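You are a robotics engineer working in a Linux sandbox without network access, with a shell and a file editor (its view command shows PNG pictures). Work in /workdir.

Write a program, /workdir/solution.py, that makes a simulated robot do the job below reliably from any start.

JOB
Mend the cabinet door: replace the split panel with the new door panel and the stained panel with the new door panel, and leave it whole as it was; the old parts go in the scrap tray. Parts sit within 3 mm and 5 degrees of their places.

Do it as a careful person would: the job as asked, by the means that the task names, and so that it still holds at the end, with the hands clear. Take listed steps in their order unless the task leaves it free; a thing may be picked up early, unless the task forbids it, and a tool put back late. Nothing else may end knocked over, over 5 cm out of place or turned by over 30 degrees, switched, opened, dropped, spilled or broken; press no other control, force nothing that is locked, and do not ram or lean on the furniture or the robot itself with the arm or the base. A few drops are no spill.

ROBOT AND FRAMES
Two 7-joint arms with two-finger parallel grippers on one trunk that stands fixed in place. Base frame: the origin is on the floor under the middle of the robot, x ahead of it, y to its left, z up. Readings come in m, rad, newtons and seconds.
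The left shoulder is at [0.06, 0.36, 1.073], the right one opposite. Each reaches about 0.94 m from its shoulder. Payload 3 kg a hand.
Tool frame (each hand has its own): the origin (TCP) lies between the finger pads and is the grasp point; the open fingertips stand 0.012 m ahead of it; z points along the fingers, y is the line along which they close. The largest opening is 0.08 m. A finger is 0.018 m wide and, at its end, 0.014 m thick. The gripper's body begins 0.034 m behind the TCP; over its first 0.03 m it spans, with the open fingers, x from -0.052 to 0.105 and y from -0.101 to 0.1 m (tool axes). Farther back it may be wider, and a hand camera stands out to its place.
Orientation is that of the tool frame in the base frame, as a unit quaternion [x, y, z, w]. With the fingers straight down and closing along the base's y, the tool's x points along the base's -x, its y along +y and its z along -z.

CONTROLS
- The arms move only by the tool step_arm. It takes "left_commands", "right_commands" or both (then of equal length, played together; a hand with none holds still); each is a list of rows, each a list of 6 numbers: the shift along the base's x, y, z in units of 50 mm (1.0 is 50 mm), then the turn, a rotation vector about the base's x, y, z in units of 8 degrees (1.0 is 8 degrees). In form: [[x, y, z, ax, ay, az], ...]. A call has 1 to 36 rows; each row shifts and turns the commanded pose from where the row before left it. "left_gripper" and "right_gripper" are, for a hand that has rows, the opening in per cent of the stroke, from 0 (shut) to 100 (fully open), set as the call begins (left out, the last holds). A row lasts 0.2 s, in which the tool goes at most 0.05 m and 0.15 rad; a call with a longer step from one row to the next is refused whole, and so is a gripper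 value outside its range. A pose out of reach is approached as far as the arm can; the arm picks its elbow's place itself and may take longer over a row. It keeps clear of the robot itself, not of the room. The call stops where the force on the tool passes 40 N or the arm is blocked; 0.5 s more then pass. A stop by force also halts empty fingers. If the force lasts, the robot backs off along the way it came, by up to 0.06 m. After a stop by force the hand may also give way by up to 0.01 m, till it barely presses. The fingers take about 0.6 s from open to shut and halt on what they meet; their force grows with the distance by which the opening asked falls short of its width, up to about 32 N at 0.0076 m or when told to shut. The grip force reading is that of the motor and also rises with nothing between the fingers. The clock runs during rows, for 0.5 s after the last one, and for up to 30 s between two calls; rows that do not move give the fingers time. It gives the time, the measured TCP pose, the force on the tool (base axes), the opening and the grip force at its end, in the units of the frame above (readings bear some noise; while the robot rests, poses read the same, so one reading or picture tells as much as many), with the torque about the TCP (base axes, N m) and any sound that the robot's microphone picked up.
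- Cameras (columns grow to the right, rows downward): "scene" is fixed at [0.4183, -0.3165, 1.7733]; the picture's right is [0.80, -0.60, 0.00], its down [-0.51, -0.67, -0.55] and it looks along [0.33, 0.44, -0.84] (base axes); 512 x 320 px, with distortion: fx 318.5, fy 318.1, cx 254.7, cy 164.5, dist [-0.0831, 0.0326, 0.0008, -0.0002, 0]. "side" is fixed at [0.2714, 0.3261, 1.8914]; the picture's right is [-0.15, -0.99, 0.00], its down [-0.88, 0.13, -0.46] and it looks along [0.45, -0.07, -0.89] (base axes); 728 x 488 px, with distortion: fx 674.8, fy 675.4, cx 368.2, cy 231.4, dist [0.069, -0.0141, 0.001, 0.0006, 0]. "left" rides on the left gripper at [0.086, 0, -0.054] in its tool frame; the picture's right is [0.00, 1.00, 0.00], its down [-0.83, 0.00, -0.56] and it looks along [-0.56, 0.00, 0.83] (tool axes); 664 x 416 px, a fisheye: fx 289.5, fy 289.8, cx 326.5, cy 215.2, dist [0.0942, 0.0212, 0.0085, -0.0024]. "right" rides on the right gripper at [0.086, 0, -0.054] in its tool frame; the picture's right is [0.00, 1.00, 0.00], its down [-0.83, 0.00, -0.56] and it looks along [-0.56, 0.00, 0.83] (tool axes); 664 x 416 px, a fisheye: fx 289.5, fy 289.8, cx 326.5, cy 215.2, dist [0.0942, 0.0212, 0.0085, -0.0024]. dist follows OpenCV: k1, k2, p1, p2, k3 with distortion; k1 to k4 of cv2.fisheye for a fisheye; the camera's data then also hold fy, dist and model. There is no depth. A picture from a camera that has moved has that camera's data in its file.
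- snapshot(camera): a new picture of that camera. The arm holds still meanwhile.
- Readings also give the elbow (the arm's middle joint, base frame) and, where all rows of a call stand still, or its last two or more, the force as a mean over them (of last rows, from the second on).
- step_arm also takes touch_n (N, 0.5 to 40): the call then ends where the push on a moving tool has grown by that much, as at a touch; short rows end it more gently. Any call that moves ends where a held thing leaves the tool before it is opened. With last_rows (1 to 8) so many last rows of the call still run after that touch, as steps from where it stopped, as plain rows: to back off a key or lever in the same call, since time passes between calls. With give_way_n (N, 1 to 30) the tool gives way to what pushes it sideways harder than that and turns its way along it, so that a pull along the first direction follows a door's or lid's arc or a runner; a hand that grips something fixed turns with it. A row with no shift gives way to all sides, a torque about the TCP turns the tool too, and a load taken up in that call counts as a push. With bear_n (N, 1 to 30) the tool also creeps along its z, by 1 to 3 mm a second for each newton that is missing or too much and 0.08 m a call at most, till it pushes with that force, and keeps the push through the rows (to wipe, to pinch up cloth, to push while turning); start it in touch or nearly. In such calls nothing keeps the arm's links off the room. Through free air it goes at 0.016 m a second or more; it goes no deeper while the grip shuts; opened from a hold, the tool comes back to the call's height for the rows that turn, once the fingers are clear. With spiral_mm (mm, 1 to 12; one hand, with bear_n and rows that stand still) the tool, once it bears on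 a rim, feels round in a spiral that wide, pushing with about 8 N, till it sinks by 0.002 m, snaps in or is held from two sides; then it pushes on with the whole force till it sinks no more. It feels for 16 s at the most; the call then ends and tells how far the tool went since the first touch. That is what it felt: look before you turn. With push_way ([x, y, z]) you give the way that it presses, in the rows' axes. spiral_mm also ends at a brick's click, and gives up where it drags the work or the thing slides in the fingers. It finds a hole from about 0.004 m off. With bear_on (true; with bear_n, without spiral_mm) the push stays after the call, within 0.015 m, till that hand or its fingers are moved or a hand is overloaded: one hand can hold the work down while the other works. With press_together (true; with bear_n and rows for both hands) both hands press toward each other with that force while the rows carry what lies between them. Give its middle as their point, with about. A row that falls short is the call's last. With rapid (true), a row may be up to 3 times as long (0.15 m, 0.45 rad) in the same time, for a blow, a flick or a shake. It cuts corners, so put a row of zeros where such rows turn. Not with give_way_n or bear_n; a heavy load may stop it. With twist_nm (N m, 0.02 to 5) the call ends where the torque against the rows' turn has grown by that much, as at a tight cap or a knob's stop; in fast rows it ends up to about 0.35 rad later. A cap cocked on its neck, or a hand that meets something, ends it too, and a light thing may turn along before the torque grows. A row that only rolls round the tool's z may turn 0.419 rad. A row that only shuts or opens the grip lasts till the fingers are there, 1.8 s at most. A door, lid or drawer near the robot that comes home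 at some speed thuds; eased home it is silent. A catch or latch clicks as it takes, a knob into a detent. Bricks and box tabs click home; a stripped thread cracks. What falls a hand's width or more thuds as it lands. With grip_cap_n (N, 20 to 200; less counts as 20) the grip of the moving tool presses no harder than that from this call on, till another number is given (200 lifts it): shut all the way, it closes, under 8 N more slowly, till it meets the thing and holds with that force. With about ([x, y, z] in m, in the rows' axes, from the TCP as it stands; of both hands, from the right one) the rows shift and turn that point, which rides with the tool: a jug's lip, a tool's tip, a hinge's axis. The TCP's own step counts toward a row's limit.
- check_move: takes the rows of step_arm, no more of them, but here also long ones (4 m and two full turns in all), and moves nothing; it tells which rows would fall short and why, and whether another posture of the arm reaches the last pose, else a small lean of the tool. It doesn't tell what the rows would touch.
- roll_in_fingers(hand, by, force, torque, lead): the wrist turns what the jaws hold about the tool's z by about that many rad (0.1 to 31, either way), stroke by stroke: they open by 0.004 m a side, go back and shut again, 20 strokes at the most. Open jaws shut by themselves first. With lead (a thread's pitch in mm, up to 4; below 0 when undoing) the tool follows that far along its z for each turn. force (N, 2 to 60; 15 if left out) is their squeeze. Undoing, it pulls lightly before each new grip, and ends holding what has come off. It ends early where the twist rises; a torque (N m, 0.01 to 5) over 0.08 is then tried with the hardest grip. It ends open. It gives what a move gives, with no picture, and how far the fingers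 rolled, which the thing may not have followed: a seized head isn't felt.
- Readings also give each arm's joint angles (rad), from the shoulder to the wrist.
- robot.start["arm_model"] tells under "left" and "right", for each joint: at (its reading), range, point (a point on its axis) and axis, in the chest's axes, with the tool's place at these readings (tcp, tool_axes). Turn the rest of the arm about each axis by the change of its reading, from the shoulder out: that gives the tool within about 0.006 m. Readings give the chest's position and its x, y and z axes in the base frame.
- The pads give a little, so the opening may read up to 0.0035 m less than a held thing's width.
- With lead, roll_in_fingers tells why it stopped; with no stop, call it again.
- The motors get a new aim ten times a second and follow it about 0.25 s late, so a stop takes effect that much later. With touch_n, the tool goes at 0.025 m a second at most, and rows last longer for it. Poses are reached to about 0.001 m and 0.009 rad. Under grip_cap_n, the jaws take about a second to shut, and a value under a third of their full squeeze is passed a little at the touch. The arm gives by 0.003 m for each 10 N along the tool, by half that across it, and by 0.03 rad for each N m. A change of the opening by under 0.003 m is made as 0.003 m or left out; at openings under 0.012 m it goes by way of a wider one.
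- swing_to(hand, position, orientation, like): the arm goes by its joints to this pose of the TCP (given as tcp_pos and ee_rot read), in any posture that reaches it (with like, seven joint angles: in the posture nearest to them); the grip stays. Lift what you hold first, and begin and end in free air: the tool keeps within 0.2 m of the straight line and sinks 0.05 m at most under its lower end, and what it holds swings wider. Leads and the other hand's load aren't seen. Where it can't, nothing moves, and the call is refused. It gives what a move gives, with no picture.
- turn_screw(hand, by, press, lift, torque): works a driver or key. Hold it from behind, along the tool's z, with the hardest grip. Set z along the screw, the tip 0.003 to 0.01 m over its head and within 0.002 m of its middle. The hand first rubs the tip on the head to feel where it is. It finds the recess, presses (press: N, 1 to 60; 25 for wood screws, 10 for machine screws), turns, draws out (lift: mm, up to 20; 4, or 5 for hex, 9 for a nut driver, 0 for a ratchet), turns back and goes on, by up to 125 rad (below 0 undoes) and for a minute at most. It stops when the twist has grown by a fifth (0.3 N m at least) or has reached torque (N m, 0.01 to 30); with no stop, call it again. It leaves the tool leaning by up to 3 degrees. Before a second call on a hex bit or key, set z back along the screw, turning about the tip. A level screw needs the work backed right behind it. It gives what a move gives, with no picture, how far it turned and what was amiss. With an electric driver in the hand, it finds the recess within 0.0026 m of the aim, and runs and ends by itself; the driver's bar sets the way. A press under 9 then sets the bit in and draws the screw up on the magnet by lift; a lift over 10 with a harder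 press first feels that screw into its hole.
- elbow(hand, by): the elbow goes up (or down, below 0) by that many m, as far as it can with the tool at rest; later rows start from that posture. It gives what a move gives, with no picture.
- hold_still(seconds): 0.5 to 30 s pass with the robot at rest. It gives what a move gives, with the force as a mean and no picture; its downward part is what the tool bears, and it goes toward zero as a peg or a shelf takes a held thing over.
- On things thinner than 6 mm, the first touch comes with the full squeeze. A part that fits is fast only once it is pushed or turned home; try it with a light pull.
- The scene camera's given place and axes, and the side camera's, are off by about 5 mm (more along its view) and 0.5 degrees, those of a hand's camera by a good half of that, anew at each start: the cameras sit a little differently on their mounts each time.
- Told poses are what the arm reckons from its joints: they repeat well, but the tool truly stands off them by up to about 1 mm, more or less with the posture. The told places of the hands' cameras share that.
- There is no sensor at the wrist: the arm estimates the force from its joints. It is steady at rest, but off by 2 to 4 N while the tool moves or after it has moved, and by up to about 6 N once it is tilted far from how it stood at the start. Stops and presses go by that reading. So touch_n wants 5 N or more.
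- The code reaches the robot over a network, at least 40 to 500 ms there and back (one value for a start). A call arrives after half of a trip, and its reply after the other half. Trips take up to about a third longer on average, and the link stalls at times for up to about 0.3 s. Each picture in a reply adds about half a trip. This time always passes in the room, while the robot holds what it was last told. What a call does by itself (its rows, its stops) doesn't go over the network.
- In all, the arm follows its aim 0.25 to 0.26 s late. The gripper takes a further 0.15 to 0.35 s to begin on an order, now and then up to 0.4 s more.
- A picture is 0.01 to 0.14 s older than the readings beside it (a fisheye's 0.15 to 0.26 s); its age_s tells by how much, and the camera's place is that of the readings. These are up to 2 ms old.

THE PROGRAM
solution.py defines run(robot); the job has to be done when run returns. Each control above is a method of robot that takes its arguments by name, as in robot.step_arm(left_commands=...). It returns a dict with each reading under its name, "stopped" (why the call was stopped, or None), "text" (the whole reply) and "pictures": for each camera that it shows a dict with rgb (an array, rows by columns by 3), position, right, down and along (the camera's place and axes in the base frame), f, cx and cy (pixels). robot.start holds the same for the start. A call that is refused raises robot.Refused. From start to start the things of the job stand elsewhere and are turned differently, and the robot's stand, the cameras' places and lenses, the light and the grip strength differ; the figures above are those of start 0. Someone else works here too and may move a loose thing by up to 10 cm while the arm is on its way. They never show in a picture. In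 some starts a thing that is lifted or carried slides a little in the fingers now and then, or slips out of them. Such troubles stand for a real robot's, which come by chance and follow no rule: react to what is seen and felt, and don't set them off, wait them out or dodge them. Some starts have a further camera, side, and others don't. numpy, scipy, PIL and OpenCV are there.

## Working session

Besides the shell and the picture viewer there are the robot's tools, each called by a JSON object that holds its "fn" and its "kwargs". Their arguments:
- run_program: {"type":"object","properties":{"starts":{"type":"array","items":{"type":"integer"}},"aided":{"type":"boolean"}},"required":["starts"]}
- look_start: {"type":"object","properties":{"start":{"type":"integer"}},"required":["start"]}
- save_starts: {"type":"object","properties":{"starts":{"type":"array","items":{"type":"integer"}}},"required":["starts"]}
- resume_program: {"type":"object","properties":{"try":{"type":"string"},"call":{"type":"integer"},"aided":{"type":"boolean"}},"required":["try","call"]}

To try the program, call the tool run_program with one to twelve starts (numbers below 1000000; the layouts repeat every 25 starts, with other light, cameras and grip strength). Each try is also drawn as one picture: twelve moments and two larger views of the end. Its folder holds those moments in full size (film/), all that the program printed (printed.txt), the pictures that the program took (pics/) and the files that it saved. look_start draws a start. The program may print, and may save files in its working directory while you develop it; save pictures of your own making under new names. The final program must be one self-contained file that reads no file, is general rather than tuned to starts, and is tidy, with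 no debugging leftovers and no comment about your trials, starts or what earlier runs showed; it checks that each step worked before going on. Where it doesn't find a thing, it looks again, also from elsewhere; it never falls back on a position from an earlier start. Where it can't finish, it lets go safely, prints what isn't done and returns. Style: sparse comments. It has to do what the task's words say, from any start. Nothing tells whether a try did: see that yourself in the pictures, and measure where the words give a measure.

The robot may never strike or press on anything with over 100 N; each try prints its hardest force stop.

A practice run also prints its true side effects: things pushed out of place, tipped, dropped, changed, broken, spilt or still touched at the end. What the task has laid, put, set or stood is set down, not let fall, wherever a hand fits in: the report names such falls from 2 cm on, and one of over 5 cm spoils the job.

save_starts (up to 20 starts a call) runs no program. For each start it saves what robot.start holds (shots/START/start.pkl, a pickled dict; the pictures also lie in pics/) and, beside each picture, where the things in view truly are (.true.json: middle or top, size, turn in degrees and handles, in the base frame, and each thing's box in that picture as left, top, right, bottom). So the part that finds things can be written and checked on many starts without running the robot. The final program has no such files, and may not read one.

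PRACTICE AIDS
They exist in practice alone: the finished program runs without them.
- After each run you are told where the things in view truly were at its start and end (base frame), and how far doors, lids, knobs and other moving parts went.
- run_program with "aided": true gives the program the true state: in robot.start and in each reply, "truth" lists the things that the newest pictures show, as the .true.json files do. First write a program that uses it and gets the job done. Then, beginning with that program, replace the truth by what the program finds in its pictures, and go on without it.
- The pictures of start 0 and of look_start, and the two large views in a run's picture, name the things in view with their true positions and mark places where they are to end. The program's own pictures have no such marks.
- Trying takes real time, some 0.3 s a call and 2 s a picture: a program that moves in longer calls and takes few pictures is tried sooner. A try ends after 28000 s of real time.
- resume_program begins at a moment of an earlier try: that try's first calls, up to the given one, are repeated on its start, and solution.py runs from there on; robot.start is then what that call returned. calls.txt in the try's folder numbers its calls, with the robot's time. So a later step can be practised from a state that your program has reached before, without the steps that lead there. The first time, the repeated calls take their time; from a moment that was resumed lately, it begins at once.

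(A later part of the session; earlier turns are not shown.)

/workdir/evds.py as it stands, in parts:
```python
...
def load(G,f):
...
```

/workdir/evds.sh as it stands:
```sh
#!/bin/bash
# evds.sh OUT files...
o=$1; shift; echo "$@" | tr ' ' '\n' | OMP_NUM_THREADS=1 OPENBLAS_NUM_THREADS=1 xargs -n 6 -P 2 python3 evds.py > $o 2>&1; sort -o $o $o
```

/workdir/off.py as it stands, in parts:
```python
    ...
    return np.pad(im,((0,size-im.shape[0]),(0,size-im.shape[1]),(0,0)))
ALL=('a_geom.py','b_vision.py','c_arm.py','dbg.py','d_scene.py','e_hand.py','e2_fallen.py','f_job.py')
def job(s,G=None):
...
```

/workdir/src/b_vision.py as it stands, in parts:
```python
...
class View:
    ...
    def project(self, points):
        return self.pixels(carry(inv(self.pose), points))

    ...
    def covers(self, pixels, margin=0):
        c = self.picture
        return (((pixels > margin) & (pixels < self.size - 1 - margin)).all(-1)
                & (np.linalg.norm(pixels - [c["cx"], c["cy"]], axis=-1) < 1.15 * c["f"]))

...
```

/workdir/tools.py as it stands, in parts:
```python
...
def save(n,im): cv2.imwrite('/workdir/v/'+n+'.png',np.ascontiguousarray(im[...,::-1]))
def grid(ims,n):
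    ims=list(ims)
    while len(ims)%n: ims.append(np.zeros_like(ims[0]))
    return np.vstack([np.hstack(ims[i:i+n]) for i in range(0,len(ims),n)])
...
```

```bash
cd /workdir && cat src/b_vision.py; python3 - <<'E'
import ast,re
s=open('solution.py').read(); t=ast.parse(s)
names=[n.name for n in ast.walk(t) if isinstance(n,(ast.FunctionDef,ast.ClassDef))]+[x.id for n in t.body if isinstance(n,ast.Assign) for y in n.targets for x in ast.walk(y) if isinstance(x,ast.Name)]+[a.asname or a.name for n in t.body if isinstance(n,(ast.Import,ast.ImportFrom)) for a in n.names]
print('unused:',[n for n in set(names) if len(re.findall(r'\b'+re.escape(n)+r'\b',s))<2])
E
```

```text
# ---------------------------------------------------------------- pictures

BENCH_RGB = np.array([105.0, 127.0, 102.0])
WOODS = ["pale", "jig", "tan", "tray"]
# Backdrops that a colour cannot be told from; "" is the floor.
ALIKE = {"red": ["red", "brown"], "brown": ["red", "brown"],
         "bench": WOODS + ["red", "brown", ""], "pale": WOODS + [""]}
METRIC = np.repeat([0.001, np.pi / 180], 3)


def above(value, limit, width):
    return np.clip(0.5 + (value - limit) / (2 * width), 0, 1)


def likeness(rgb, colour):
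    """How much balanced pixels look like a material, from 0 to 1."""
    r, g, b = np.moveaxis(np.log(rgb + 4), -1, 0)
    rg, gb, light = r - g, g - b, rgb[..., 1] / BENCH_RGB[1]
    if colour == "bench":
        return above(-rg, 0.06, 0.04) * above(gb, 0.07, 0.04)
    if colour == "red":
        return above(rg, 0.37, 0.06) * above(gb + 0.4 * np.minimum(light, 1), 0.53, 0.06)
    if colour == "brown":
        shade = np.maximum(0.5 - light, 0)
        return (above(rg + 0.3 * shade, 0.13, 0.06) * above(0.3 * shade - gb, -0.40, 0.06)
                * above(rg - gb + 0.9 * shade, -0.09, 0.05) * above(-light, -0.85, 0.1))
    if colour == "pale":
        return above(rg, -0.03, 0.04) * above(-rg - gb, -0.5, 0.06) * above(gb, 0.08, 0.05) * above(light, 0.5, 0.1)
    if colour == "tan":
        return above(rg + gb, 0.5, 0.06) * above(-rg, -0.39, 0.05) * above(gb - rg, 0.05, 0.05)
    if colour == "wood":
        return above(rg, -0.03, 0.04) * above(-rg, -0.39, 0.05) * above(gb, 0.08, 0.05) * above(light, 0.45, 0.1)
    if colour == "tray":
        return above(rg, -0.07, 0.04) * above(-rg, -0.24, 0.05) * above(light, 0.6, 0.15)
    return above(-light, -0.62, 0.15) * above(-np.hypot(rg, gb), -0.2, 0.06)


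def balance(rgb, gain=None):
    """The gain that gives the bench its usual colour. Without a first guess, the greenest patches count as bench."""
    if gain is None:
        smooth = cv2.GaussianBlur(rgb, (0, 0), 3)
        green = np.log(smooth + 4) @ [-1, 2, -1] - 9 * (smooth[..., 1] < 0.8 * np.median(smooth[..., 1]))
        gain = BENCH_RGB / np.median(smooth[green > np.percentile(green, 94)], axis=0)
    bench = rgb[likeness(rgb * gain, "bench") > 0.9]
    return BENCH_RGB / np.median(bench, axis=0) if len(bench) > 3000 else gain


class View:
    """A hand camera's picture, with both hands as they stood."""

    def __init__(self, picture, mount, gap, others, gain=None):
        self.picture, self.mount, self.others = picture, mount, others
        self.told = shift(*picture["position"])
        self.told[:3, :3] = Rotation.from_matrix(
            np.column_stack([picture[k] for k in ("right", "down", "along")])).as_matrix()
        self.tool = self.told @ inv(CAMERA)
        self.hands = hand_things(self.tool, gap)
        raw = cv2.GaussianBlur(np.asarray(picture["rgb"], np.float32), (0, 0), 0.7)
        self.size = np.array(raw.shape[1::-1])
        self.gain = balance(raw, gain)
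        self.rgb = raw * self.gain.astype(np.float32)
        self.maps = {}

    @property
    def pose(self):
        return self.told @ self.mount.pose

    def _radius(self, angle):
        return angle * np.polyval(np.r_[self.picture["dist"][::-1], 1], angle ** 2)

    def pixels(self, local):
        c = self.picture
        r = np.hypot(local[..., 0], local[..., 1]) + 1e-12
        scale = self._radius(np.minimum(np.arctan2(r, local[..., 2]), 1.5)) / r
        return np.stack([c["cx"] + c["f"] * scale * local[..., 0], c["cy"] + c["fy"] * scale * local[..., 1]], -1)

    def project(self, points):
        return self.pixels(carry(inv(self.pose), points))

    def rays(self, pixels):
        c = self.picture
        xy = (pixels - [c["cx"], c["cy"]]) / [c["f"], c["fy"]]
        table = np.linspace(0, 1.5, 600)
        angle = np.interp(np.linalg.norm(xy, axis=-1), self._radius(table), table)[..., None]
        return np.concatenate([unit(xy) * np.sin(angle), np.cos(angle)], -1) @ self.pose[:3, :3].T

    def covers(self, pixels, margin=0):
        c = self.picture
        return (((pixels > margin) & (pixels < self.size - 1 - margin)).all(-1)
                & (np.linalg.norm(pixels - [c["cx"], c["cy"]], axis=-1) < 1.15 * c["f"]))

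    def sample(self, pixels):
        return cv2.remap(self.rgb, pixels.astype(np.float32), None, cv2.INTER_LINEAR, borderMode=cv2.BORDER_REPLICATE)

    def map(self, colour):
        if colour not in self.maps:
            self.maps[colour] = likeness(self.rgb, colour)
        return self.maps[colour]

    def backdrop(self, things):
        """For every third pixel, the range and the colour of the known thing that it shows."""
        rows, columns = (np.arange(1, n + 2, 3) for n in self.size[::-1])
        found = cast(self.pose[:3, 3], self.rays(lattice(rows, columns)[:, ::-1]), self.hands + self.others + things)
        return [a.reshape(len(rows), -1) for a in found]

    def outline(self, thing, scene):
        """Points of a thing's visible outline, in its own axes, with their outward normals in the picture."""
        edges = np.concatenate([s.edges for s in thing.solids])
        eye = carry(inv(thing.pose), self.pose[:3, 3])
        facing = np.einsum("nkj,nj->nk", edges[:, 2:], eye - edges[:, 0]) > 0
        edges = edges[facing[:, 0] != facing[:, 1]]
        at, ahead, out = (self.project(carry(thing.pose, edges[:, 0] + d))
                          for d in (0, 1e-4 * edges[:, 1], 1e-4 * (edges[:, 2] + edges[:, 3])))
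        normals = unit(ahead - at)[:, ::-1] * [1, -1]
        normals *= np.sign(np.sum(normals * (out - at), 1))[:, None]
        keep = self.covers(at, 4)
        points, at, normals = edges[keep, 0], at[keep], normals[keep]
        things = [t for t in self.hands + self.others + scene if t is not thing] + [thing]
        rays = self.rays(np.r_[at - 1.5 * normals, at + 2 * normals, at + 0.3 * normals])
        ranges, colours = (a.reshape(3, -1) for a in cast(self.pose[:3, 3], rays, things))
        own, reach = thing.solids[0].colour, np.linalg.norm(points - eye, axis=1)
        keep = (colours[0] == own) & (colours[1:] != own).all(0) & (ranges[1:] > reach - 0.003).all(0)
        return points[keep], normals[keep]

    def borders(self, pixels, normals, colour, reach):
        """Where, along each normal, the colour ends; and whether such a place was found."""
        steps = np.arange(-reach - 2.5, reach + 2.6, 0.5)
        line = pixels[:, None] + steps[:, None] * normals[:, None]
        aside = 1.2 * normals[:, None, ::-1] * [1, -1]
        rgb = (self.sample(line - aside) + self.sample(line) + self.sample(line + aside)) / 3
        own = likeness(rgb, colour)
        slope = np.linalg.norm(rgb[:, 2:] - rgb[:, :-2], axis=-1)
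        before, peak, after = slope[:, 3:-5], slope[:, 4:-4], slope[:, 5:-3]
        change = np.maximum(own[:, 2:-8], own[:, :-10]) - np.minimum(own[:, 8:-2], own[:, 10:])
        if colour == "pale":  # On other pale wood a panel shows by being lighter.
            light = np.log(rgb.sum(-1) + 1)
            change = np.maximum(change, own[:, :-10] * np.clip(4 * (light[:, 2:-8] - light[:, 8:-2]), 0, 0.5))
        strong = np.minimum(4 + 0.1 * rgb[:, 5:-5].mean(-1), 15)
        merit = np.minimum(peak / strong, 1) * change * (peak >= before) * (peak > after) * (peak > 3)
        best = (merit * np.exp(-0.7 * (steps[5:-5] / reach) ** 2)).argmax(1)
        a, b, c, merit = (m[np.arange(len(best)), best] for m in (before, peak, after, merit))
        return steps[5:-5][best] + 0.25 * np.clip((a - c) / (a - 2 * b + c - 1e-9), -1, 1), merit > 0.15


def fit(pairs, free, scene, reaches=(8, 5, 3, 2, 2)):
    """Move the free things (and camera mounts) till the outlines match the pictures.

    pairs lists (view, thing); free gives each movable a spread (mm and degrees, own axes).
    Returns, for each pair, how many outline points matched and how many were in view.
    """
    movers = list(free)
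    first = [m.pose for m in movers]
    spread = np.concatenate([free[m] * METRIC for m in movers])
    x = np.zeros(len(spread))

    def place(x):
        for mover, pose, six in zip(movers, first, (x * spread).reshape(-1, 6)):
            mover.pose = pose @ nudge(six)

    for reach in reaches:
        marks, tally = [], []
        for view, thing in pairs:
            points, normals = view.outline(thing, scene)
            if len(points):
                at = view.project(carry(thing.pose, points))
                offsets, found = view.borders(at, normals, thing.solids[0].colour, reach)
                marks.append((view, thing, points[found], normals[found], (np.sum(at * normals, 1) + offsets)[found]))
            tally.append((np.sum(found & (abs(offsets) < 1.2)) if len(points) else 0, len(points)))
        if not marks:
            break

        def misses(x):
            place(x)
            return np.concatenate([np.sum(v.project(carry(t.pose, p)) * n, 1) - goal for v, t, p, n, goal in marks])

        miss = misses(x)
        slopes = np.column_stack([(misses(x + d) - miss) / 0.01 if s else 0 * miss
                                  for d, s in zip(0.01 * np.eye(len(x)), spread)])
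        step = np.zeros(len(x))
        for scale in (reach, reach / 2, reach / 3, reach / 4):
            weighted = slopes.T / (1 + ((miss + slopes @ step) / scale) ** 2) ** 2 / 2
            step = -np.linalg.solve(weighted @ slopes + np.eye(len(x)), weighted @ miss + x)
        x = x + step
        place(x)
    return np.array(tally)


def agreement(views, limits, pattern, poses):
    """How well the pictures bear a pattern out at each pose, from -1 to 1.

    A pattern lists (points, colour, sign): the points should, or should not, show that colour.
    limits give, for each view and colour, how far off a point may lie and still tell something.
    """
    scores = []
    normals = poses[:, :3, :3] @ np.linalg.svd(np.concatenate([points for points, _, _ in pattern]))[2][-1]
    for points, colour, sign in pattern:
        world = points @ poses[:, :3, :3].transpose(0, 2, 1) + poses[:, None, :3, 3]
        total, count = 0, 0.15 * len(points)
        for view, limit in zip(views, limits):
            local = carry(inv(view.pose), world)
            pixels = view.pixels(local)
            u, v = np.moveaxis(np.clip(pixels.round(), 0, view.size - 1).astype(int), -1, 0)
            seen = view.covers(pixels) & (np.linalg.norm(local, axis=-1) < limit[colour][v // 3, u // 3])
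            if points is not pattern[0][0]:  # Seen edge on, a thing covers its own surroundings.
                seen &= abs(np.sum(normals * unit(poses[:, :3, 3] - view.pose[:3, 3]), 1, keepdims=True)) > 0.25
            total = total + (seen * (2 * view.map(colour)[v, u] - 1)).sum(1)
            count = count + seen.sum(1)
        scores.append(sign * total / count)
    return (np.mean(scores, 0) + np.min(scores, 0)) / 2


def search(views, scene, pattern, spots, turns, spread, floor=0.0, count=3):
    """The best few distinct poses for a pattern, from spots and turns that lie about spread (mm, degrees) apart."""
    limits = []
    for ranges, colours in (view.backdrop(scene) for view in views):
        limits.append({c: minimum_filter(np.where(np.isin(colours, ALIKE.get(c, WOODS)), 0, ranges + 0.008), 3)
                       for _, c, _ in pattern})

    def rate(pattern, poses):
        sunk = np.maximum(floor - (poses[:, 2, :3] @ pattern[0][0].T).min(1) - poses[:, 2, 3], 0)
        return np.concatenate([agreement(views, limits, pattern, part)
                               for part in np.array_split(poses, len(poses) // 2000 + 1)]) - 20 * sunk

    def judge(poses):
        world = points @ poses[:, :3, :3].transpose(0, 2, 1) + poses[:, None, :3, 3]
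        return rate(pattern, poses) - (1.5 * np.mean(gaps(scene, world) < 0.001, 1) if scene else 0)

    points, colour, _ = pattern[0]
    poses = np.tile(np.eye(4), (len(spots), 1, 1))
    poses[:, :3, 3] = spots
    scores = rate([(points[np.argsort(np.linalg.norm(points[:, :2], axis=1))[:5]], colour, 1)], poses)
    keep = np.argsort(-scores)[:np.clip(np.sum(scores > -0.6), 1, 300000 // len(turns))]
    poses = (poses[keep, None] @ np.array(turns)).reshape(-1, 4, 4)
    poses = poses[np.argsort(-rate(pattern, poses))[:15000]]
    scores = judge(poses)

    def near(poses, pose, scale):
        off = abs(poses - pose)
        return ((off[..., :3, 3].max(-1) < scale * spread[0] / 1000)
                & (off[..., :3, :3].max((-1, -2)) < scale * np.radians(spread[5])))

    found, chance = [], np.random.default_rng(0)
    for _ in range(count + 5):
        pose = poses[scores.argmax()]
        scores[near(poses, pose, 1.5)] = -2
        scores[np.linalg.norm(poses[:, :3, 3] - pose[:3, 3], axis=1) < 0.004 * spread[0]] -= 0.08
        for scale in np.geomspace(0.6, 0.08, 9):
            steps = np.r_[np.zeros((1, 6)), chance.normal(0, scale, (120, 6))] * spread * METRIC
            trials = np.tile(pose, (len(steps), 1, 1))
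            trials[:, :3, :3] = Rotation.from_rotvec(steps[:, 3:]).as_matrix() @ pose[:3, :3]
            trials[:, :3, 3] += steps[:, :3]
            trial = judge(trials)
            pose = trials[trial.argmax()]
        found.append((trial.max(), pose))
    distinct = []
    for score, pose in sorted(found, key=lambda f: -f[0]):
        if score > 0.3 and not any(near(other, pose, 1) for other in distinct):
            distinct.append(pose)
    return distinct[:count]


def mesh(x, y, z):
    return lattice(*[np.linspace(*span) if isinstance(span, tuple) else span for span in (x, y, z)])


def ring(x, y, z, count=9):
    along = np.linspace(-1, 1, count)
    return np.r_[lattice((-x, x), along * y, z), lattice(along * x, (-y, y), z)]


DOOR_PATTERN = [
    (np.r_[mesh(0, (-0.165, 0.165, 12), [-0.068, 0.069]),
           mesh(0, [-0.159, -0.05, 0.05, 0.159], (-0.04, 0.04, 4))], "red", 1),
    (mesh(0, np.add.outer([-PITCH, 0, PITCH], [-0.02, 0.02]).ravel(), (-0.025, 0.025, 3)), "red", -1),
    (np.r_[mesh(0, [-0.2, 0.2], (-0.06, 0.08, 6)), mesh(0.02, (-0.17, 0.17, 10), 0.108)], "red", -1)]
TRAY_PATTERN = [(np.r_[mesh((-0.06, 0.06, 3), (-0.075, 0.075, 3), 0.01), ring(0.082, 0.1, 0.028, 6)], "tray", 1),
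                (ring(0.112, 0.13, 0.02), "bench", 1)]
STAND_PATTERN = [(mesh([-0.047, -0.012, 0.012, 0.047], (-0.047, 0.047, 5), [0.01, 0.042]), "wood", 1),
                 (np.r_[ring(0.075, 0.075, 0.01), ring(0.1, 0.1, 0.01, 5)], "bench", 1)]
PEG_PATTERN = [(np.r_[mesh((-0.015, -0.003, 3), (-0.004, 0.004, 3), 0), mesh((0.004, 0.017, 5), 0, 0)], "brown", 1),
               (np.r_[mesh((-0.016, 0.02, 6), [-0.013, 0.013], 0), mesh((0.012, 0.02, 3), [-0.008, 0.008], 0),
                      mesh([-0.029, 0.028], (-0.005, 0.005, 3), 0)], "brown", -1)]
RAIL_PATTERN = [(mesh(0, (-0.172, 0.172, 25), 0), "red", 1),
                (np.r_[mesh([-0.04, 0.04], (-0.17, 0.17, 6), 0),
                       mesh([-0.004, 0.004], [-0.205, -0.195, 0.195, 0.205], 0)], "red", -1)]
PANEL_PATTERN = [(mesh((-0.048, 0.048, 5), (-0.037, 0.037, 5), 0), "pale", 1), (ring(0.066, 0.054, 0, 6), "bench", 1)]


def turns(headings, axis="x", angles=(0,), spins=(0,)):
    return [turn("z", h) @ turn(axis, a) @ turn("z", s) for h, a, s in product(headings, angles, spins)]


# For each kind of thing: its pattern, the turns and the spread to search by, and its poses in the pattern's axes.
SEARCHES = [
    (TRAY, TRAY_PATTERN, turns(range(-90, 90, 10)), (15, 15, 0, 0, 0, 10), [np.eye(4)]),
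    (STAND, STAND_PATTERN, turns(range(-45, 45, 10)), (15, 15, 0, 0, 0, 10), turns((0, 90))),
    (PEG, PEG_PATTERN, turns(range(0, 360, 20)), (4, 4, 0, 0, 0, 20), [np.eye(4)]),
    (RAIL, RAIL_PATTERN, turns(range(-90, 90, 5), "x", range(-30, 31, 6)), (12, 12, 12, 4, 4, 5),
     turns([0], "y", range(0, 360, 45))),
    (PANEL, PANEL_PATTERN,
     turns(range(0, 180, 15)) + turns(range(0, 360, 20), "y", range(18, 91, 18), range(0, 180, 45)),
     (14, 14, 14, 15, 15, 18), turns((0, 90), "y", [90]))]


MARKED = 0.03


def blemish(view, panel):
    """How much darker than the wood beside it each spot on a panel's face is."""
    side = np.sign(carry(inv(panel.pose), view.pose[:3, 3])[0])
    face = mesh(0.006 * side, (-0.028, 0.028, 57), (-0.036, 0.036, 73))
    light = view.sample(view.project(carry(panel.pose, face)).reshape(57, 73, 2)).sum(-1) + 1
    return 1 - light / np.minimum(np.maximum.accumulate(light), np.maximum.accumulate(light[::-1])[::-1])


def marking(view, panel):
    """The share of a panel's face that is blemished."""
    return np.mean(blemish(view, panel) > 0.15)


def resemblance(first, second):
    """How alike two blemishes are, up to 1, whichever way round and if a few millimetres off."""
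    first, second = (cv2.GaussianBlur(spots, (0, 0), 1.5) for spots in (first, second))
    return max(cv2.matchTemplate(first, second[6:-6, 6:-6][::i, ::j], cv2.TM_CCOEFF_NORMED).max()
               for i, j in product(SIDES, SIDES))
unused: ['run']
```

```bash
cd /workdir && (nohup ./evds.sh /tmp/ev_v5d.txt ds/*.pkl > /dev/null 2>&1 &); cmp solution.py bak/v5d/final_solution.py && echo same
```

```text
same
```

{"fn": "run_program", "kwargs": {"starts": [165,166,167,168,169,170,171,172,173,174,175,176]}}

```text
start 165: the program ran to its end; ended at 535 s after 219 calls; force stops 0; side effects: none; picture: runs/086_start165/film.png
truly, at the start (base frame, m): door rail middle [0.71, 0.29, 0.911], turned -90.0 degrees; door panel middle [0.701, 0.554, 0.802], turned -80.0 degrees; door panel middle [0.76, 0.564, 0.802], turned -80.0 degrees; door panel middle [0.71, 0.189, 0.841], turned -90.0 degrees; walnut peg middle [0.7, 0.449, 0.911], turned -90.0 degrees; walnut peg middle [0.7, 0.131, 0.911], turned -90.0 degrees; split panel middle [0.71, 0.391, 0.841], turned -90.0 degrees; stained panel middle [0.71, 0.29, 0.841], turned -90.0 degrees; scrap tray inside top [0.76, -0.095, 0.746], turned -98.0 degrees
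truly, at the end (base frame, m): door rail middle [0.709, 0.289, 0.911], turned -90.0 degrees; door panel middle [0.71, 0.39, 0.841], turned -90.0 degrees; door panel middle [0.709, 0.289, 0.841], turned -90.0 degrees; door panel middle [0.71, 0.188, 0.841], turned -90.0 degrees; walnut peg middle [0.7, 0.448, 0.911], turned -90.0 degrees; walnut peg middle [0.699, 0.13, 0.911], turned -90.0 degrees; split panel middle [0.792, -0.053, 0.752], turned 78.0 degrees; stained panel middle [0.775, -0.131, 0.754], turned -97.0 degrees; scrap tray inside top [0.76, -0.095, 0.746], turned -98.0 degrees; panelled door frame middle [0.71, 0.289, 0.842], turned -90.0 degrees; panel stand middle [0.731, 0.559, 0.764], turned -80.0 degrees

start 166: the program ran to its end; ended at 499 s after 219 calls; force stops 0; side effects: none; picture: runs/086_start166/film.png
truly, at the start (base frame, m): door rail middle [0.71, 0.29, 0.911], turned -90.0 degrees; door panel middle [0.607, 0.59, 0.802], turned -92.0 degrees; door panel middle [0.667, 0.588, 0.802], turned -92.0 degrees; door panel middle [0.71, 0.189, 0.841], turned -90.0 degrees; walnut peg middle [0.7, 0.449, 0.911], turned -90.0 degrees; walnut peg middle [0.7, 0.131, 0.911], turned -90.0 degrees; split panel middle [0.71, 0.391, 0.841], turned -90.0 degrees; stained panel middle [0.71, 0.29, 0.841], turned -90.0 degrees; scrap tray inside top [0.725, -0.094, 0.746], turned -66.0 degrees; scrap tray middle [0.725, -0.094, 0.757], turned -66.0 degrees; leaflet middle [1.007, -0.036, 0.873], turned -93.0 degrees; panelled door frame middle [0.71, 0.29, 0.842], turned -90.0 degrees
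truly, at the end (base frame, m): door rail middle [0.71, 0.289, 0.911], turned -90.0 degrees; door panel middle [0.71, 0.39, 0.841], turned -90.0 degrees; door panel middle [0.71, 0.289, 0.841], turned -90.0 degrees; door panel middle [0.71, 0.188, 0.841], turned -90.0 degrees; walnut peg middle [0.7, 0.448, 0.911], turned -90.0 degrees; walnut peg middle [0.7, 0.13, 0.911], turned -90.0 degrees; split panel middle [0.726, -0.042, 0.752], turned 110.0 degrees; stained panel middle [0.754, -0.088, 0.759], turned -67.0 degrees; scrap tray inside top [0.725, -0.094, 0.746], turned -66.0 degrees; panelled door frame middle [0.71, 0.289, 0.842], turned -90.0 degrees; panel stand middle [0.637, 0.589, 0.764], turned -92.0 degrees

start 167: the program ran to its end; ended at 498 s after 219 calls; force stops 0; side effects: none; picture: runs/086_start167/film.png
truly, at the start (base frame, m): door rail middle [0.71, 0.29, 0.911], turned -90.0 degrees; door panel middle [0.681, 0.605, 0.802], turned -127.0 degrees; door panel middle [0.729, 0.569, 0.802], turned -127.0 degrees; door panel middle [0.71, 0.189, 0.841], turned -90.0 degrees; walnut peg middle [0.7, 0.449, 0.911], turned -90.0 degrees; walnut peg middle [0.7, 0.131, 0.911], turned -90.0 degrees; split panel middle [0.71, 0.391, 0.841], turned -90.0 degrees; stained panel middle [0.71, 0.29, 0.841], turned -90.0 degrees; scrap tray inside top [0.697, -0.032, 0.746], turned -89.0 degrees
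truly, at the end (base frame, m): door rail middle [0.71, 0.289, 0.911], turned -90.0 degrees; door panel middle [0.71, 0.39, 0.841], turned -90.0 degrees; door panel middle [0.71, 0.289, 0.841], turned -90.0 degrees; door panel middle [0.71, 0.188, 0.841], turned -90.0 degrees; walnut peg middle [0.7, 0.448, 0.911], turned -90.0 degrees; walnut peg middle [0.7, 0.13, 0.911], turned -90.0 degrees; split panel middle [0.718, -0.031, 0.752], turned 86.0 degrees; stained panel middle [0.726, -0.085, 0.759], turned -89.0 degrees; scrap tray inside top [0.697, -0.032, 0.746], turned -89.0 degrees; panelled door frame middle [0.71, 0.289, 0.842], turned -90.0 degrees; panel stand middle [0.705, 0.587, 0.764], turned -127.0 degrees; scrap tray middle [0.697, -0.032, 0.757], turned -89.0 degrees

start 168: the program ran to its end; ended at 509 s after 225 calls; force stops 0; side effects: none; picture: runs/086_start168/film.png
truly, at the start (base frame, m): door rail middle [0.71, 0.29, 0.911], turned -90.0 degrees; door panel middle [0.768, 0.563, 0.802], turned -84.0 degrees; door panel middle [0.827, 0.569, 0.802], turned -84.0 degrees; door panel middle [0.71, 0.189, 0.841], turned -90.0 degrees; walnut peg middle [0.7, 0.449, 0.911], turned -90.0 degrees; walnut peg middle [0.7, 0.131, 0.911], turned -90.0 degrees; split panel middle [0.71, 0.391, 0.841], turned -90.0 degrees; stained panel middle [0.71, 0.29, 0.841], turned -90.0 degrees; scrap tray inside top [0.742, -0.087, 0.746], turned -115.0 degrees; panelled door frame middle [0.71, 0.29, 0.842], turned -90.0 degrees; scrap tray middle [0.742, -0.087, 0.757], turned -115.0 degrees
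truly, at the end (base frame, m): door rail middle [0.709, 0.29, 0.911], turned -90.0 degrees; door panel middle [0.71, 0.392, 0.841], turned -90.0 degrees; door panel middle [0.71, 0.291, 0.841], turned -90.0 degrees; door panel middle [0.71, 0.19, 0.841], turned -90.0 degrees; walnut peg middle [0.7, 0.45, 0.911], turned -90.0 degrees; walnut peg middle [0.7, 0.132, 0.911], turned -90.0 degrees; split panel middle [0.78, -0.053, 0.752], turned 65.0 degrees; stained panel middle [0.756, -0.126, 0.754], turned -116.0 degrees; scrap tray inside top [0.742, -0.087, 0.746], turned -115.0 degrees; panelled door frame middle [0.71, 0.291, 0.842], turned -90.0 degrees; panel stand middle [0.798, 0.566, 0.764], turned -84.0 degrees

start 169: the program ran to its end; ended at 540 s after 221 calls; force stops 0; side effects: none; picture: runs/086_start169/film.png
truly, at the start (base frame, m): door rail middle [0.71, 0.34, 0.911], turned -90.0 degrees; door panel middle [0.678, 0.665, 0.802], turned -109.0 degrees; door panel middle [0.735, 0.646, 0.802], turned -109.0 degrees; door panel middle [0.71, 0.239, 0.841], turned -90.0 degrees; walnut peg middle [0.7, 0.499, 0.911], turned -90.0 degrees; walnut peg middle [0.7, 0.181, 0.911], turned -90.0 degrees; split panel middle [0.71, 0.441, 0.841], turned -90.0 degrees; stained panel middle [0.71, 0.34, 0.841], turned -90.0 degrees; scrap tray inside top [0.676, -0.033, 0.746], turned -99.0 degrees; scrap tray middle [0.676, -0.033, 0.757], turned -99.0 degrees; panelled door frame middle [0.71, 0.34, 0.842], turned -90.0 degrees
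truly, at the end (base frame, m): door rail middle [0.709, 0.34, 0.911], turned -90.0 degrees; door panel middle [0.71, 0.441, 0.841], turned -90.0 degrees; door panel middle [0.71, 0.34, 0.841], turned -90.0 degrees; door panel middle [0.71, 0.239, 0.841], turned -90.0 degrees; walnut peg middle [0.7, 0.499, 0.911], turned -90.0 degrees; walnut peg middle [0.7, 0.181, 0.911], turned -90.0 degrees; split panel middle [0.699, 0.012, 0.752], turned 77.0 degrees; stained panel middle [0.7, -0.069, 0.754], turned -99.0 degrees; scrap tray inside top [0.676, -0.033, 0.746], turned -99.0 degrees; panelled door frame middle [0.71, 0.34, 0.842], turned -90.0 degrees; panel stand middle [0.707, 0.656, 0.764], turned -109.0 degrees

start 170: the program ran to its end; ended at 522 s after 220 calls; force stops 0; side effects: none; picture: runs/086_start170/film.png
truly, at the start (base frame, m): door rail middle [0.71, 0.29, 0.911], turned -90.0 degrees; door panel middle [0.747, 0.565, 0.802], turned -62.0 degrees; door panel middle [0.8, 0.594, 0.802], turned -62.0 degrees; door panel middle [0.71, 0.189, 0.841], turned -90.0 degrees; walnut peg middle [0.7, 0.449, 0.911], turned -90.0 degrees; walnut peg middle [0.7, 0.131, 0.911], turned -90.0 degrees; split panel middle [0.71, 0.391, 0.841], turned -90.0 degrees; stained panel middle [0.71, 0.29, 0.841], turned -90.0 degrees; scrap tray inside top [0.686, -0.044, 0.746], turned -78.0 degrees
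truly, at the end (base frame, m): door rail middle [0.709, 0.289, 0.911], turned -90.0 degrees; door panel middle [0.71, 0.39, 0.841], turned -90.0 degrees; door panel middle [0.71, 0.289, 0.841], turned -90.0 degrees; door panel middle [0.71, 0.188, 0.841], turned -90.0 degrees; walnut peg middle [0.7, 0.448, 0.911], turned -90.0 degrees; walnut peg middle [0.7, 0.13, 0.911], turned -90.0 degrees; split panel middle [0.7, 0.007, 0.752], turned 99.0 degrees; stained panel middle [0.716, -0.069, 0.755], turned -78.0 degrees; scrap tray inside top [0.686, -0.044, 0.746], turned -78.0 degrees; panelled door frame middle [0.71, 0.289, 0.842], turned -90.0 degrees; panel stand middle [0.773, 0.58, 0.764], turned -62.0 degrees; scrap tray middle [0.686, -0.044, 0.757], turned -78.0 degrees

start 171: the program ran to its end; ended at 490 s after 217 calls; force stops 0; side effects: none; picture: runs/086_start171/film.png
truly, at the start (base frame, m): door rail middle [0.71, 0.29, 0.911], turned -90.0 degrees; door panel middle [0.61, 0.596, 0.802], turned -88.0 degrees; door panel middle [0.67, 0.598, 0.802], turned -88.0 degrees; door panel middle [0.71, 0.189, 0.841], turned -90.0 degrees; walnut peg middle [0.7, 0.449, 0.911], turned -90.0 degrees; walnut peg middle [0.7, 0.131, 0.911], turned -90.0 degrees; split panel middle [0.71, 0.391, 0.841], turned -90.0 degrees; stained panel middle [0.71, 0.29, 0.841], turned -90.0 degrees; scrap tray inside top [0.69, -0.057, 0.746], turned -93.0 degrees; panel stand middle [0.64, 0.597, 0.764], turned -88.0 degrees; panelled door frame middle [0.71, 0.29, 0.842], turned -90.0 degrees
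truly, at the end (base frame, m): door rail middle [0.709, 0.289, 0.911], turned -90.0 degrees; door panel middle [0.71, 0.391, 0.841], turned -90.0 degrees; door panel middle [0.71, 0.29, 0.841], turned -90.0 degrees; door panel middle [0.71, 0.189, 0.841], turned -90.0 degrees; walnut peg middle [0.7, 0.449, 0.911], turned -90.0 degrees; walnut peg middle [0.7, 0.131, 0.911], turned -90.0 degrees; split panel middle [0.717, -0.061, 0.752], turned 83.0 degrees; stained panel middle [0.722, -0.003, 0.758], turned -95.0 degrees; scrap tray inside top [0.69, -0.056, 0.746], turned -93.0 degrees; panelled door frame middle [0.71, 0.29, 0.842], turned -90.0 degrees; panel stand middle [0.64, 0.597, 0.764], turned -88.0 degrees; scrap tray middle [0.69, -0.056, 0.757], turned -93.0 degrees

start 172: the program ran to its end; ended at 533 s after 224 calls; force stops 0; side effects: none; picture: runs/086_start172/film.png
truly, at the start (base frame, m): door rail middle [0.71, 0.29, 0.911], turned -90.0 degrees; door panel middle [0.794, 0.544, 0.802], turned -111.0 degrees; door panel middle [0.85, 0.523, 0.802], turned -111.0 degrees; door panel middle [0.71, 0.189, 0.841], turned -90.0 degrees; walnut peg middle [0.7, 0.449, 0.911], turned -90.0 degrees; walnut peg middle [0.7, 0.131, 0.911], turned -90.0 degrees; split panel middle [0.71, 0.391, 0.841], turned -90.0 degrees; stained panel middle [0.71, 0.29, 0.841], turned -90.0 degrees; scrap tray inside top [0.799, -0.072, 0.746], turned -92.0 degrees; panelled door frame middle [0.71, 0.29, 0.842], turned -90.0 degrees; scrap tray middle [0.799, -0.072, 0.757], turned -92.0 degrees
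truly, at the end (base frame, m): door rail middle [0.709, 0.29, 0.911], turned -90.0 degrees; door panel middle [0.709, 0.391, 0.841], turned -90.0 degrees; door panel middle [0.71, 0.29, 0.841], turned -90.0 degrees; door panel middle [0.71, 0.189, 0.841], turned -90.0 degrees; walnut peg middle [0.7, 0.449, 0.911], turned -90.0 degrees; walnut peg middle [0.7, 0.131, 0.911], turned 90.0 degrees; split panel middle [0.81, -0.025, 0.752], turned 86.0 degrees; stained panel middle [0.829, -0.049, 0.764], turned -92.0 degrees; scrap tray inside top [0.799, -0.072, 0.746], turned -92.0 degrees; panelled door frame middle [0.71, 0.29, 0.842], turned -90.0 degrees; panel stand middle [0.822, 0.534, 0.764], turned -111.0 degrees

start 173: the program ran to its end; ended at 516 s after 220 calls; force stops 0; side effects: none; picture: runs/086_start173/film.png
truly, at the start (base frame, m): door rail middle [0.71, 0.24, 0.911], turned -90.0 degrees; door panel middle [0.722, 0.499, 0.802], turned -79.0 degrees; door panel middle [0.781, 0.51, 0.802], turned -79.0 degrees; door panel middle [0.71, 0.139, 0.841], turned -90.0 degrees; walnut peg middle [0.7, 0.399, 0.911], turned -90.0 degrees; walnut peg middle [0.7, 0.081, 0.911], turned -90.0 degrees; split panel middle [0.71, 0.341, 0.841], turned -90.0 degrees; stained panel middle [0.71, 0.24, 0.841], turned -90.0 degrees; scrap tray inside top [0.684, -0.081, 0.746], turned -96.0 degrees; scrap tray middle [0.684, -0.081, 0.757], turned -96.0 degrees
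truly, at the end (base frame, m): door rail middle [0.709, 0.239, 0.911], turned -90.0 degrees; door panel middle [0.709, 0.34, 0.841], turned -90.0 degrees; door panel middle [0.71, 0.239, 0.841], turned -90.0 degrees; door panel middle [0.71, 0.138, 0.841], turned -90.0 degrees; walnut peg middle [0.7, 0.398, 0.911], turned -90.0 degrees; walnut peg middle [0.7, 0.08, 0.911], turned -90.0 degrees; split panel middle [0.703, -0.083, 0.752], turned 81.0 degrees; stained panel middle [0.707, -0.142, 0.758], turned -96.0 degrees; scrap tray inside top [0.684, -0.081, 0.746], turned -96.0 degrees; panelled door frame middle [0.71, 0.239, 0.842], turned -90.0 degrees; panel stand middle [0.751, 0.505, 0.764], turned -79.0 degrees; scrap tray middle [0.684, -0.081, 0.757], turned -96.0 degrees

start 174: the program ran to its end; ended at 531 s after 221 calls; force stops 0; side effects: none; picture: runs/086_start174/film.png
truly, at the start (base frame, m): door rail middle [0.71, 0.24, 0.911], turned -90.0 degrees; door panel middle [0.791, 0.522, 0.802], turned -111.0 degrees; door panel middle [0.848, 0.501, 0.802], turned -111.0 degrees; door panel middle [0.71, 0.139, 0.841], turned -90.0 degrees; walnut peg middle [0.7, 0.399, 0.911], turned -90.0 degrees; walnut peg middle [0.7, 0.081, 0.911], turned -90.0 degrees; split panel middle [0.71, 0.341, 0.841], turned -90.0 degrees; stained panel middle [0.71, 0.24, 0.841], turned -90.0 degrees; scrap tray inside top [0.681, -0.128, 0.746], turned -90.0 degrees; scrap tray middle [0.681, -0.128, 0.757], turned -90.0 degrees; leaflet middle [0.939, -0.033, 0.873], turned -101.0 degrees
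truly, at the end (base frame, m): door rail middle [0.71, 0.24, 0.911], turned -90.0 degrees; door panel middle [0.71, 0.341, 0.841], turned -90.0 degrees; door panel middle [0.71, 0.24, 0.841], turned -90.0 degrees; door panel middle [0.71, 0.139, 0.841], turned -90.0 degrees; walnut peg middle [0.7, 0.399, 0.911], turned -90.0 degrees; walnut peg middle [0.7, 0.081, 0.911], turned -90.0 degrees; split panel middle [0.707, -0.081, 0.752], turned 88.0 degrees; stained panel middle [0.709, -0.155, 0.755], turned -91.0 degrees; scrap tray inside top [0.681, -0.128, 0.746], turned -90.0 degrees; panelled door frame middle [0.71, 0.24, 0.842], turned -90.0 degrees; panel stand middle [0.82, 0.511, 0.764], turned -110.0 degrees

start 175: the program ran to its end; ended at 522 s after 220 calls; force stops 0; side effects: none; picture: runs/086_start175/film.png
truly, at the start (base frame, m): door rail middle [0.71, 0.29, 0.911], turned -90.0 degrees; door panel middle [0.708, 0.621, 0.802], turned -108.0 degrees; door panel middle [0.765, 0.603, 0.802], turned -108.0 degrees; door panel middle [0.71, 0.189, 0.841], turned -90.0 degrees; walnut peg middle [0.7, 0.449, 0.911], turned -90.0 degrees; walnut peg middle [0.7, 0.131, 0.911], turned -90.0 degrees; split panel middle [0.71, 0.391, 0.841], turned -90.0 degrees; stained panel middle [0.71, 0.29, 0.841], turned -90.0 degrees; scrap tray inside top [0.727, -0.075, 0.746], turned -102.0 degrees
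truly, at the end (base frame, m): door rail middle [0.709, 0.289, 0.911], turned -90.0 degrees; door panel middle [0.71, 0.391, 0.841], turned -90.0 degrees; door panel middle [0.71, 0.29, 0.841], turned -90.0 degrees; door panel middle [0.71, 0.188, 0.841], turned -90.0 degrees; walnut peg middle [0.7, 0.449, 0.911], turned -90.0 degrees; walnut peg middle [0.7, 0.131, 0.911], turned -90.0 degrees; split panel middle [0.759, -0.034, 0.752], turned 74.0 degrees; stained panel middle [0.749, -0.112, 0.754], turned -102.0 degrees; scrap tray inside top [0.727, -0.075, 0.746], turned -102.0 degrees; panelled door frame middle [0.71, 0.29, 0.842], turned -90.0 degrees; panel stand middle [0.737, 0.612, 0.764], turned -108.0 degrees

start 176: the program ran to its end; ended at 507 s after 221 calls; force stops 0; side effects: none; picture: runs/086_start176/film.png
truly, at the start (base frame, m): door rail middle [0.71, 0.29, 0.911], turned -90.0 degrees; door panel middle [0.723, 0.619, 0.802], turned -105.0 degrees; door panel middle [0.781, 0.603, 0.802], turned -105.0 degrees; door panel middle [0.71, 0.189, 0.841], turned -90.0 degrees; walnut peg middle [0.7, 0.449, 0.911], turned -90.0 degrees; walnut peg middle [0.7, 0.131, 0.911], turned -90.0 degrees; split panel middle [0.71, 0.391, 0.841], turned -90.0 degrees; stained panel middle [0.71, 0.29, 0.841], turned -90.0 degrees; scrap tray inside top [0.72, -0.099, 0.746], turned -108.0 degrees
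truly, at the end (base frame, m): door rail middle [0.709, 0.29, 0.911], turned -90.0 degrees; door panel middle [0.71, 0.391, 0.841], turned -90.0 degrees; door panel middle [0.71, 0.29, 0.841], turned -90.0 degrees; door panel middle [0.71, 0.189, 0.841], turned -90.0 degrees; walnut peg middle [0.7, 0.449, 0.911], turned -90.0 degrees; walnut peg middle [0.7, 0.131, 0.911], turned -90.0 degrees; split panel middle [0.761, -0.061, 0.752], turned 71.0 degrees; stained panel middle [0.735, -0.137, 0.754], turned -106.0 degrees; scrap tray inside top [0.72, -0.099, 0.746], turned -108.0 degrees; panelled door frame middle [0.71, 0.29, 0.842], turned -90.0 degrees; panel stand middle [0.751, 0.611, 0.764], turned -105.0 degrees
```

```bash
cd /workdir; cat runs/086_start1*/printed.txt; cat > pegtrack.py <<'E'
import sys,glob,json,cv2; from off import *; from PIL import Image
G=lib('a_geom.py','b_vision.py')
rows=[]
for run,y in [a.split(':') for a in sys.argv[1:]]:
    P=np.array([0.613,float(y),0.745]); ims=[]
    for f in sorted(glob.glob(f'runs/{run}/pics/*_left.png')+glob.glob(f'runs/{run}/pics/*_right.png'))[2:]:
        p=json.load(open(f[:-3]+'json')); p['rgb']=np.array(Image.open(f).convert('RGB'))
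        p.setdefault('f',p.get('fx'))
        v=G['View'](p,G['Thing']([],np.eye(4)),.08,[])
        if not v.covers(v.project(P),10) or int(f.split('/')[-1][:3])<48: continue
        g=np.array([[P+[-a,-b,0] for b in np.linspace(-.1,.1,150)] for a in np.linspace(-.075,.075,112)])
        im=cv2.remap(p['rgb'],v.project(g).astype(np.float32),None,cv2.INTER_LINEAR)
        cv2.putText(im,f.split('/')[-1][:5],(2,10),0,.4,(255,255,0),1); ims.append(im)
    rows+=ims+[0*ims[0]]*(-len(ims)%9)
save('a',grid(rows,9))
E
python3 pegtrack.py 086_start172:0.065 083_start157:0.065
```

```text
(no output)
```

View /workdir/v/a.png

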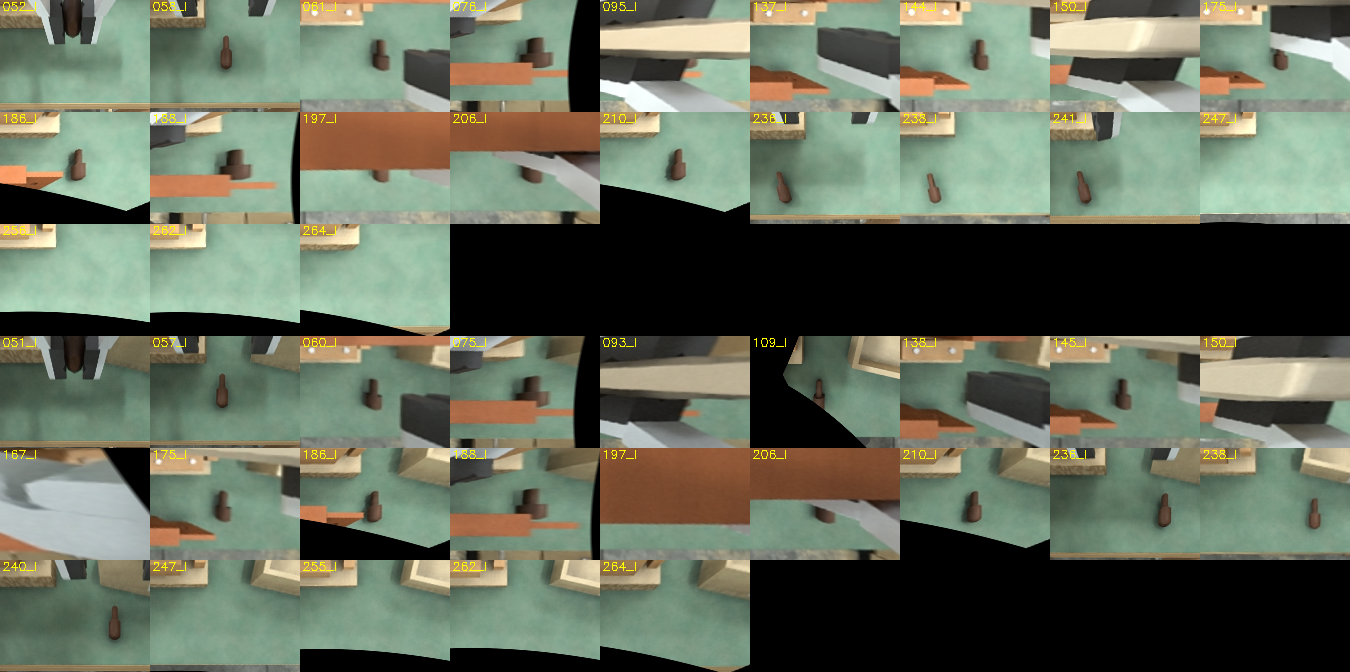

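```bash
cd /workdir && for i in $(seq 56); do pgrep -f evds.py >/dev/null || break; sleep 10; done; pgrep -f evds.py | wc -l; wc -l /tmp/ev_v5d.txt ds_base.txt; head -3 /tmp/ev_v5d.txt; head -3 ds_base.txt
```

```text
3
  114 /tmp/ev_v5d.txt
  136 ds_base.txt
  250 total
048_start0_76      split [-113   88  778] tilt 147 yaw -67 rail off d=0.04 k=3 s=0.97 err=1 10s ok
048_start5_75      split [-91 139 769] tilt 141 yaw -180 rail off d=0.06 k=3 s=0.84 err=2 14s ok
048_start6_94      lost=0 old=(3, 0.91) SKIP
048_start0_76      split [-113   88  778] tilt 147 yaw -67 rail off old=(3, 0.97) k=3 s=0.97 err=1 6s ok
048_start1_77      split [-73 -18 771] tilt 19 yaw 171 rail off old=(3, 0.91) k=3 s=0.92 err=3 6s ok
048_start2_90      lost=0 old=(3, 0.84) SKIP
```

View /workdir/runs/086_start176/film.png

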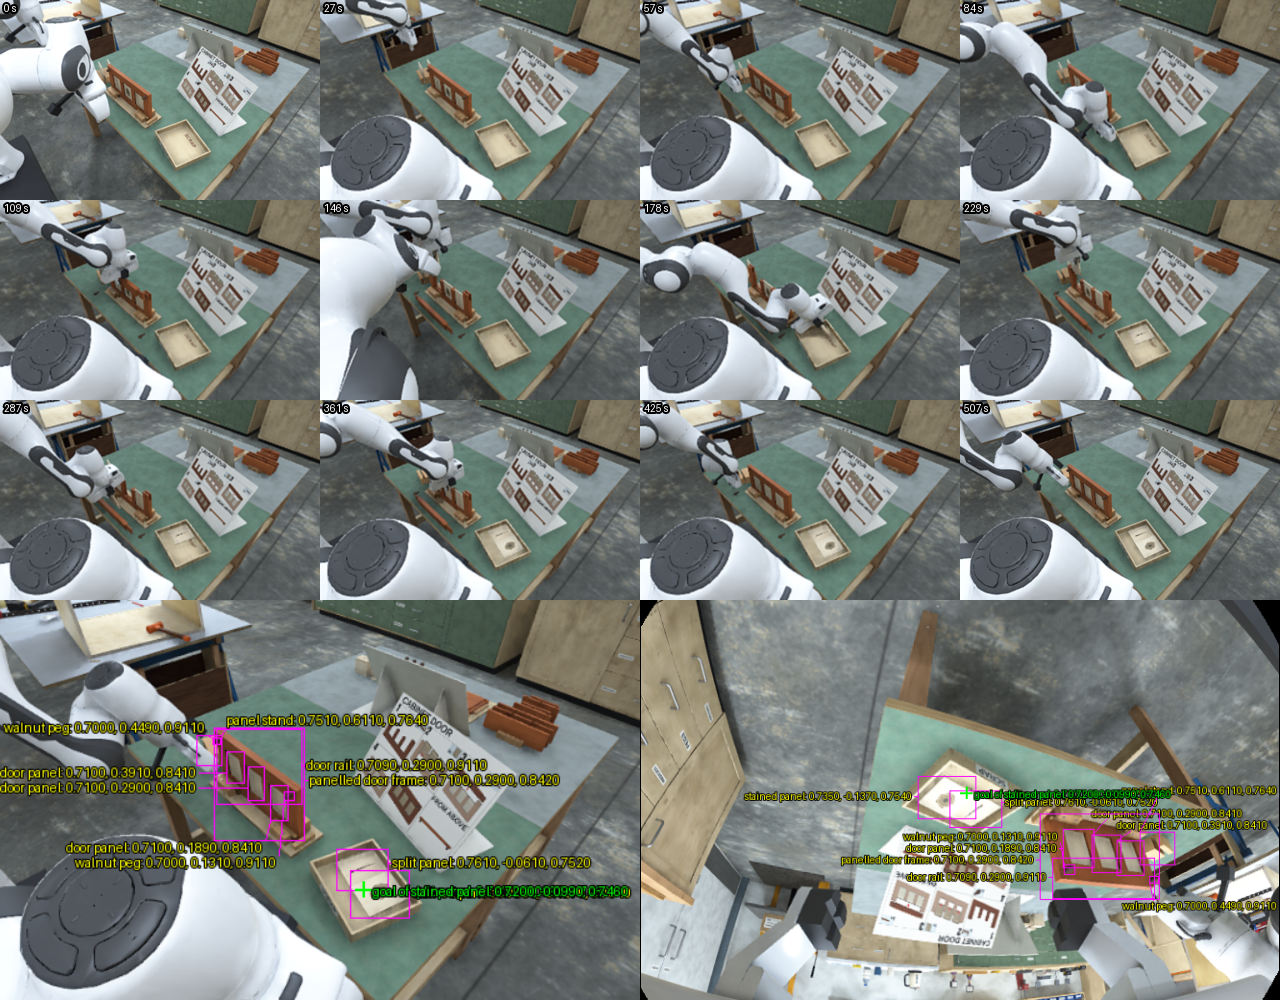

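```bash
cd /workdir && for i in $(seq 56); do pgrep -f "python3 evds.py" >/dev/null || break; sleep 10; done; for f in /tmp/ev_v5d.txt ds_base.txt; do awk '{print $NF}' $f | sort | uniq -c | sort -rn | head -5 | tr '\n' ' '; echo; done; grep -c Traceback /tmp/ev_v5d.txt; join <(awk '{print $1,$NF}' ds_base.txt | sort) <(awk '{print $1,$NF}' /tmp/ev_v5d.txt | sort) | awk '$2!=$3'; cmp solution.py bak/v5d/final_solution.py && cmp solution.py runs/086_start176/solution.py && echo final-in-place; grep -l "" runs/083_start1*/calls.txt runs/086_start1*/calls.txt | while read f; do echo -n "$(basename $(dirname $f)):$(grep -c snapshot $f) "; done
```

```text
    109 ok      12 SKIP       6 FLOOR       5 FAR       4 MISSED 
    104 ok      13 MISSED      12 SKIP       7 FLOOR 
0
048_start7_91 ok FAR
053_start10_130 MISSED ok
053_start10_145 MISSED ok
053_start10_237 ok MISSED
059_start10_123 ok FAR
059_start10_217 ok FAR
059_start18_87 MISSED ok
069_start0_94 MISSED ok
069_start2_82 ok FAR
076_start20_161 MISSED ok
078_start0_161 MISSED ok
078_start1_143 MISSED ok
080_start10_141 MISSED ok
080_start4_329 MISSED FAR
080_start4_94 MISSED ok
final-in-place
083_start153:51 083_start154:51 083_start155:51 083_start156:51 083_start157:53 083_start158:71 083_start159:51 083_start160:51 083_start161:52 083_start162:51 083_start163:51 083_start164:53 086_start165:51 086_start166:51 086_start167:51 086_start168:52 086_start169:51 086_start170:51 086_start171:51 086_start172:53 086_start173:51 086_start174:51 086_start175:51 086_start176:51 
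```

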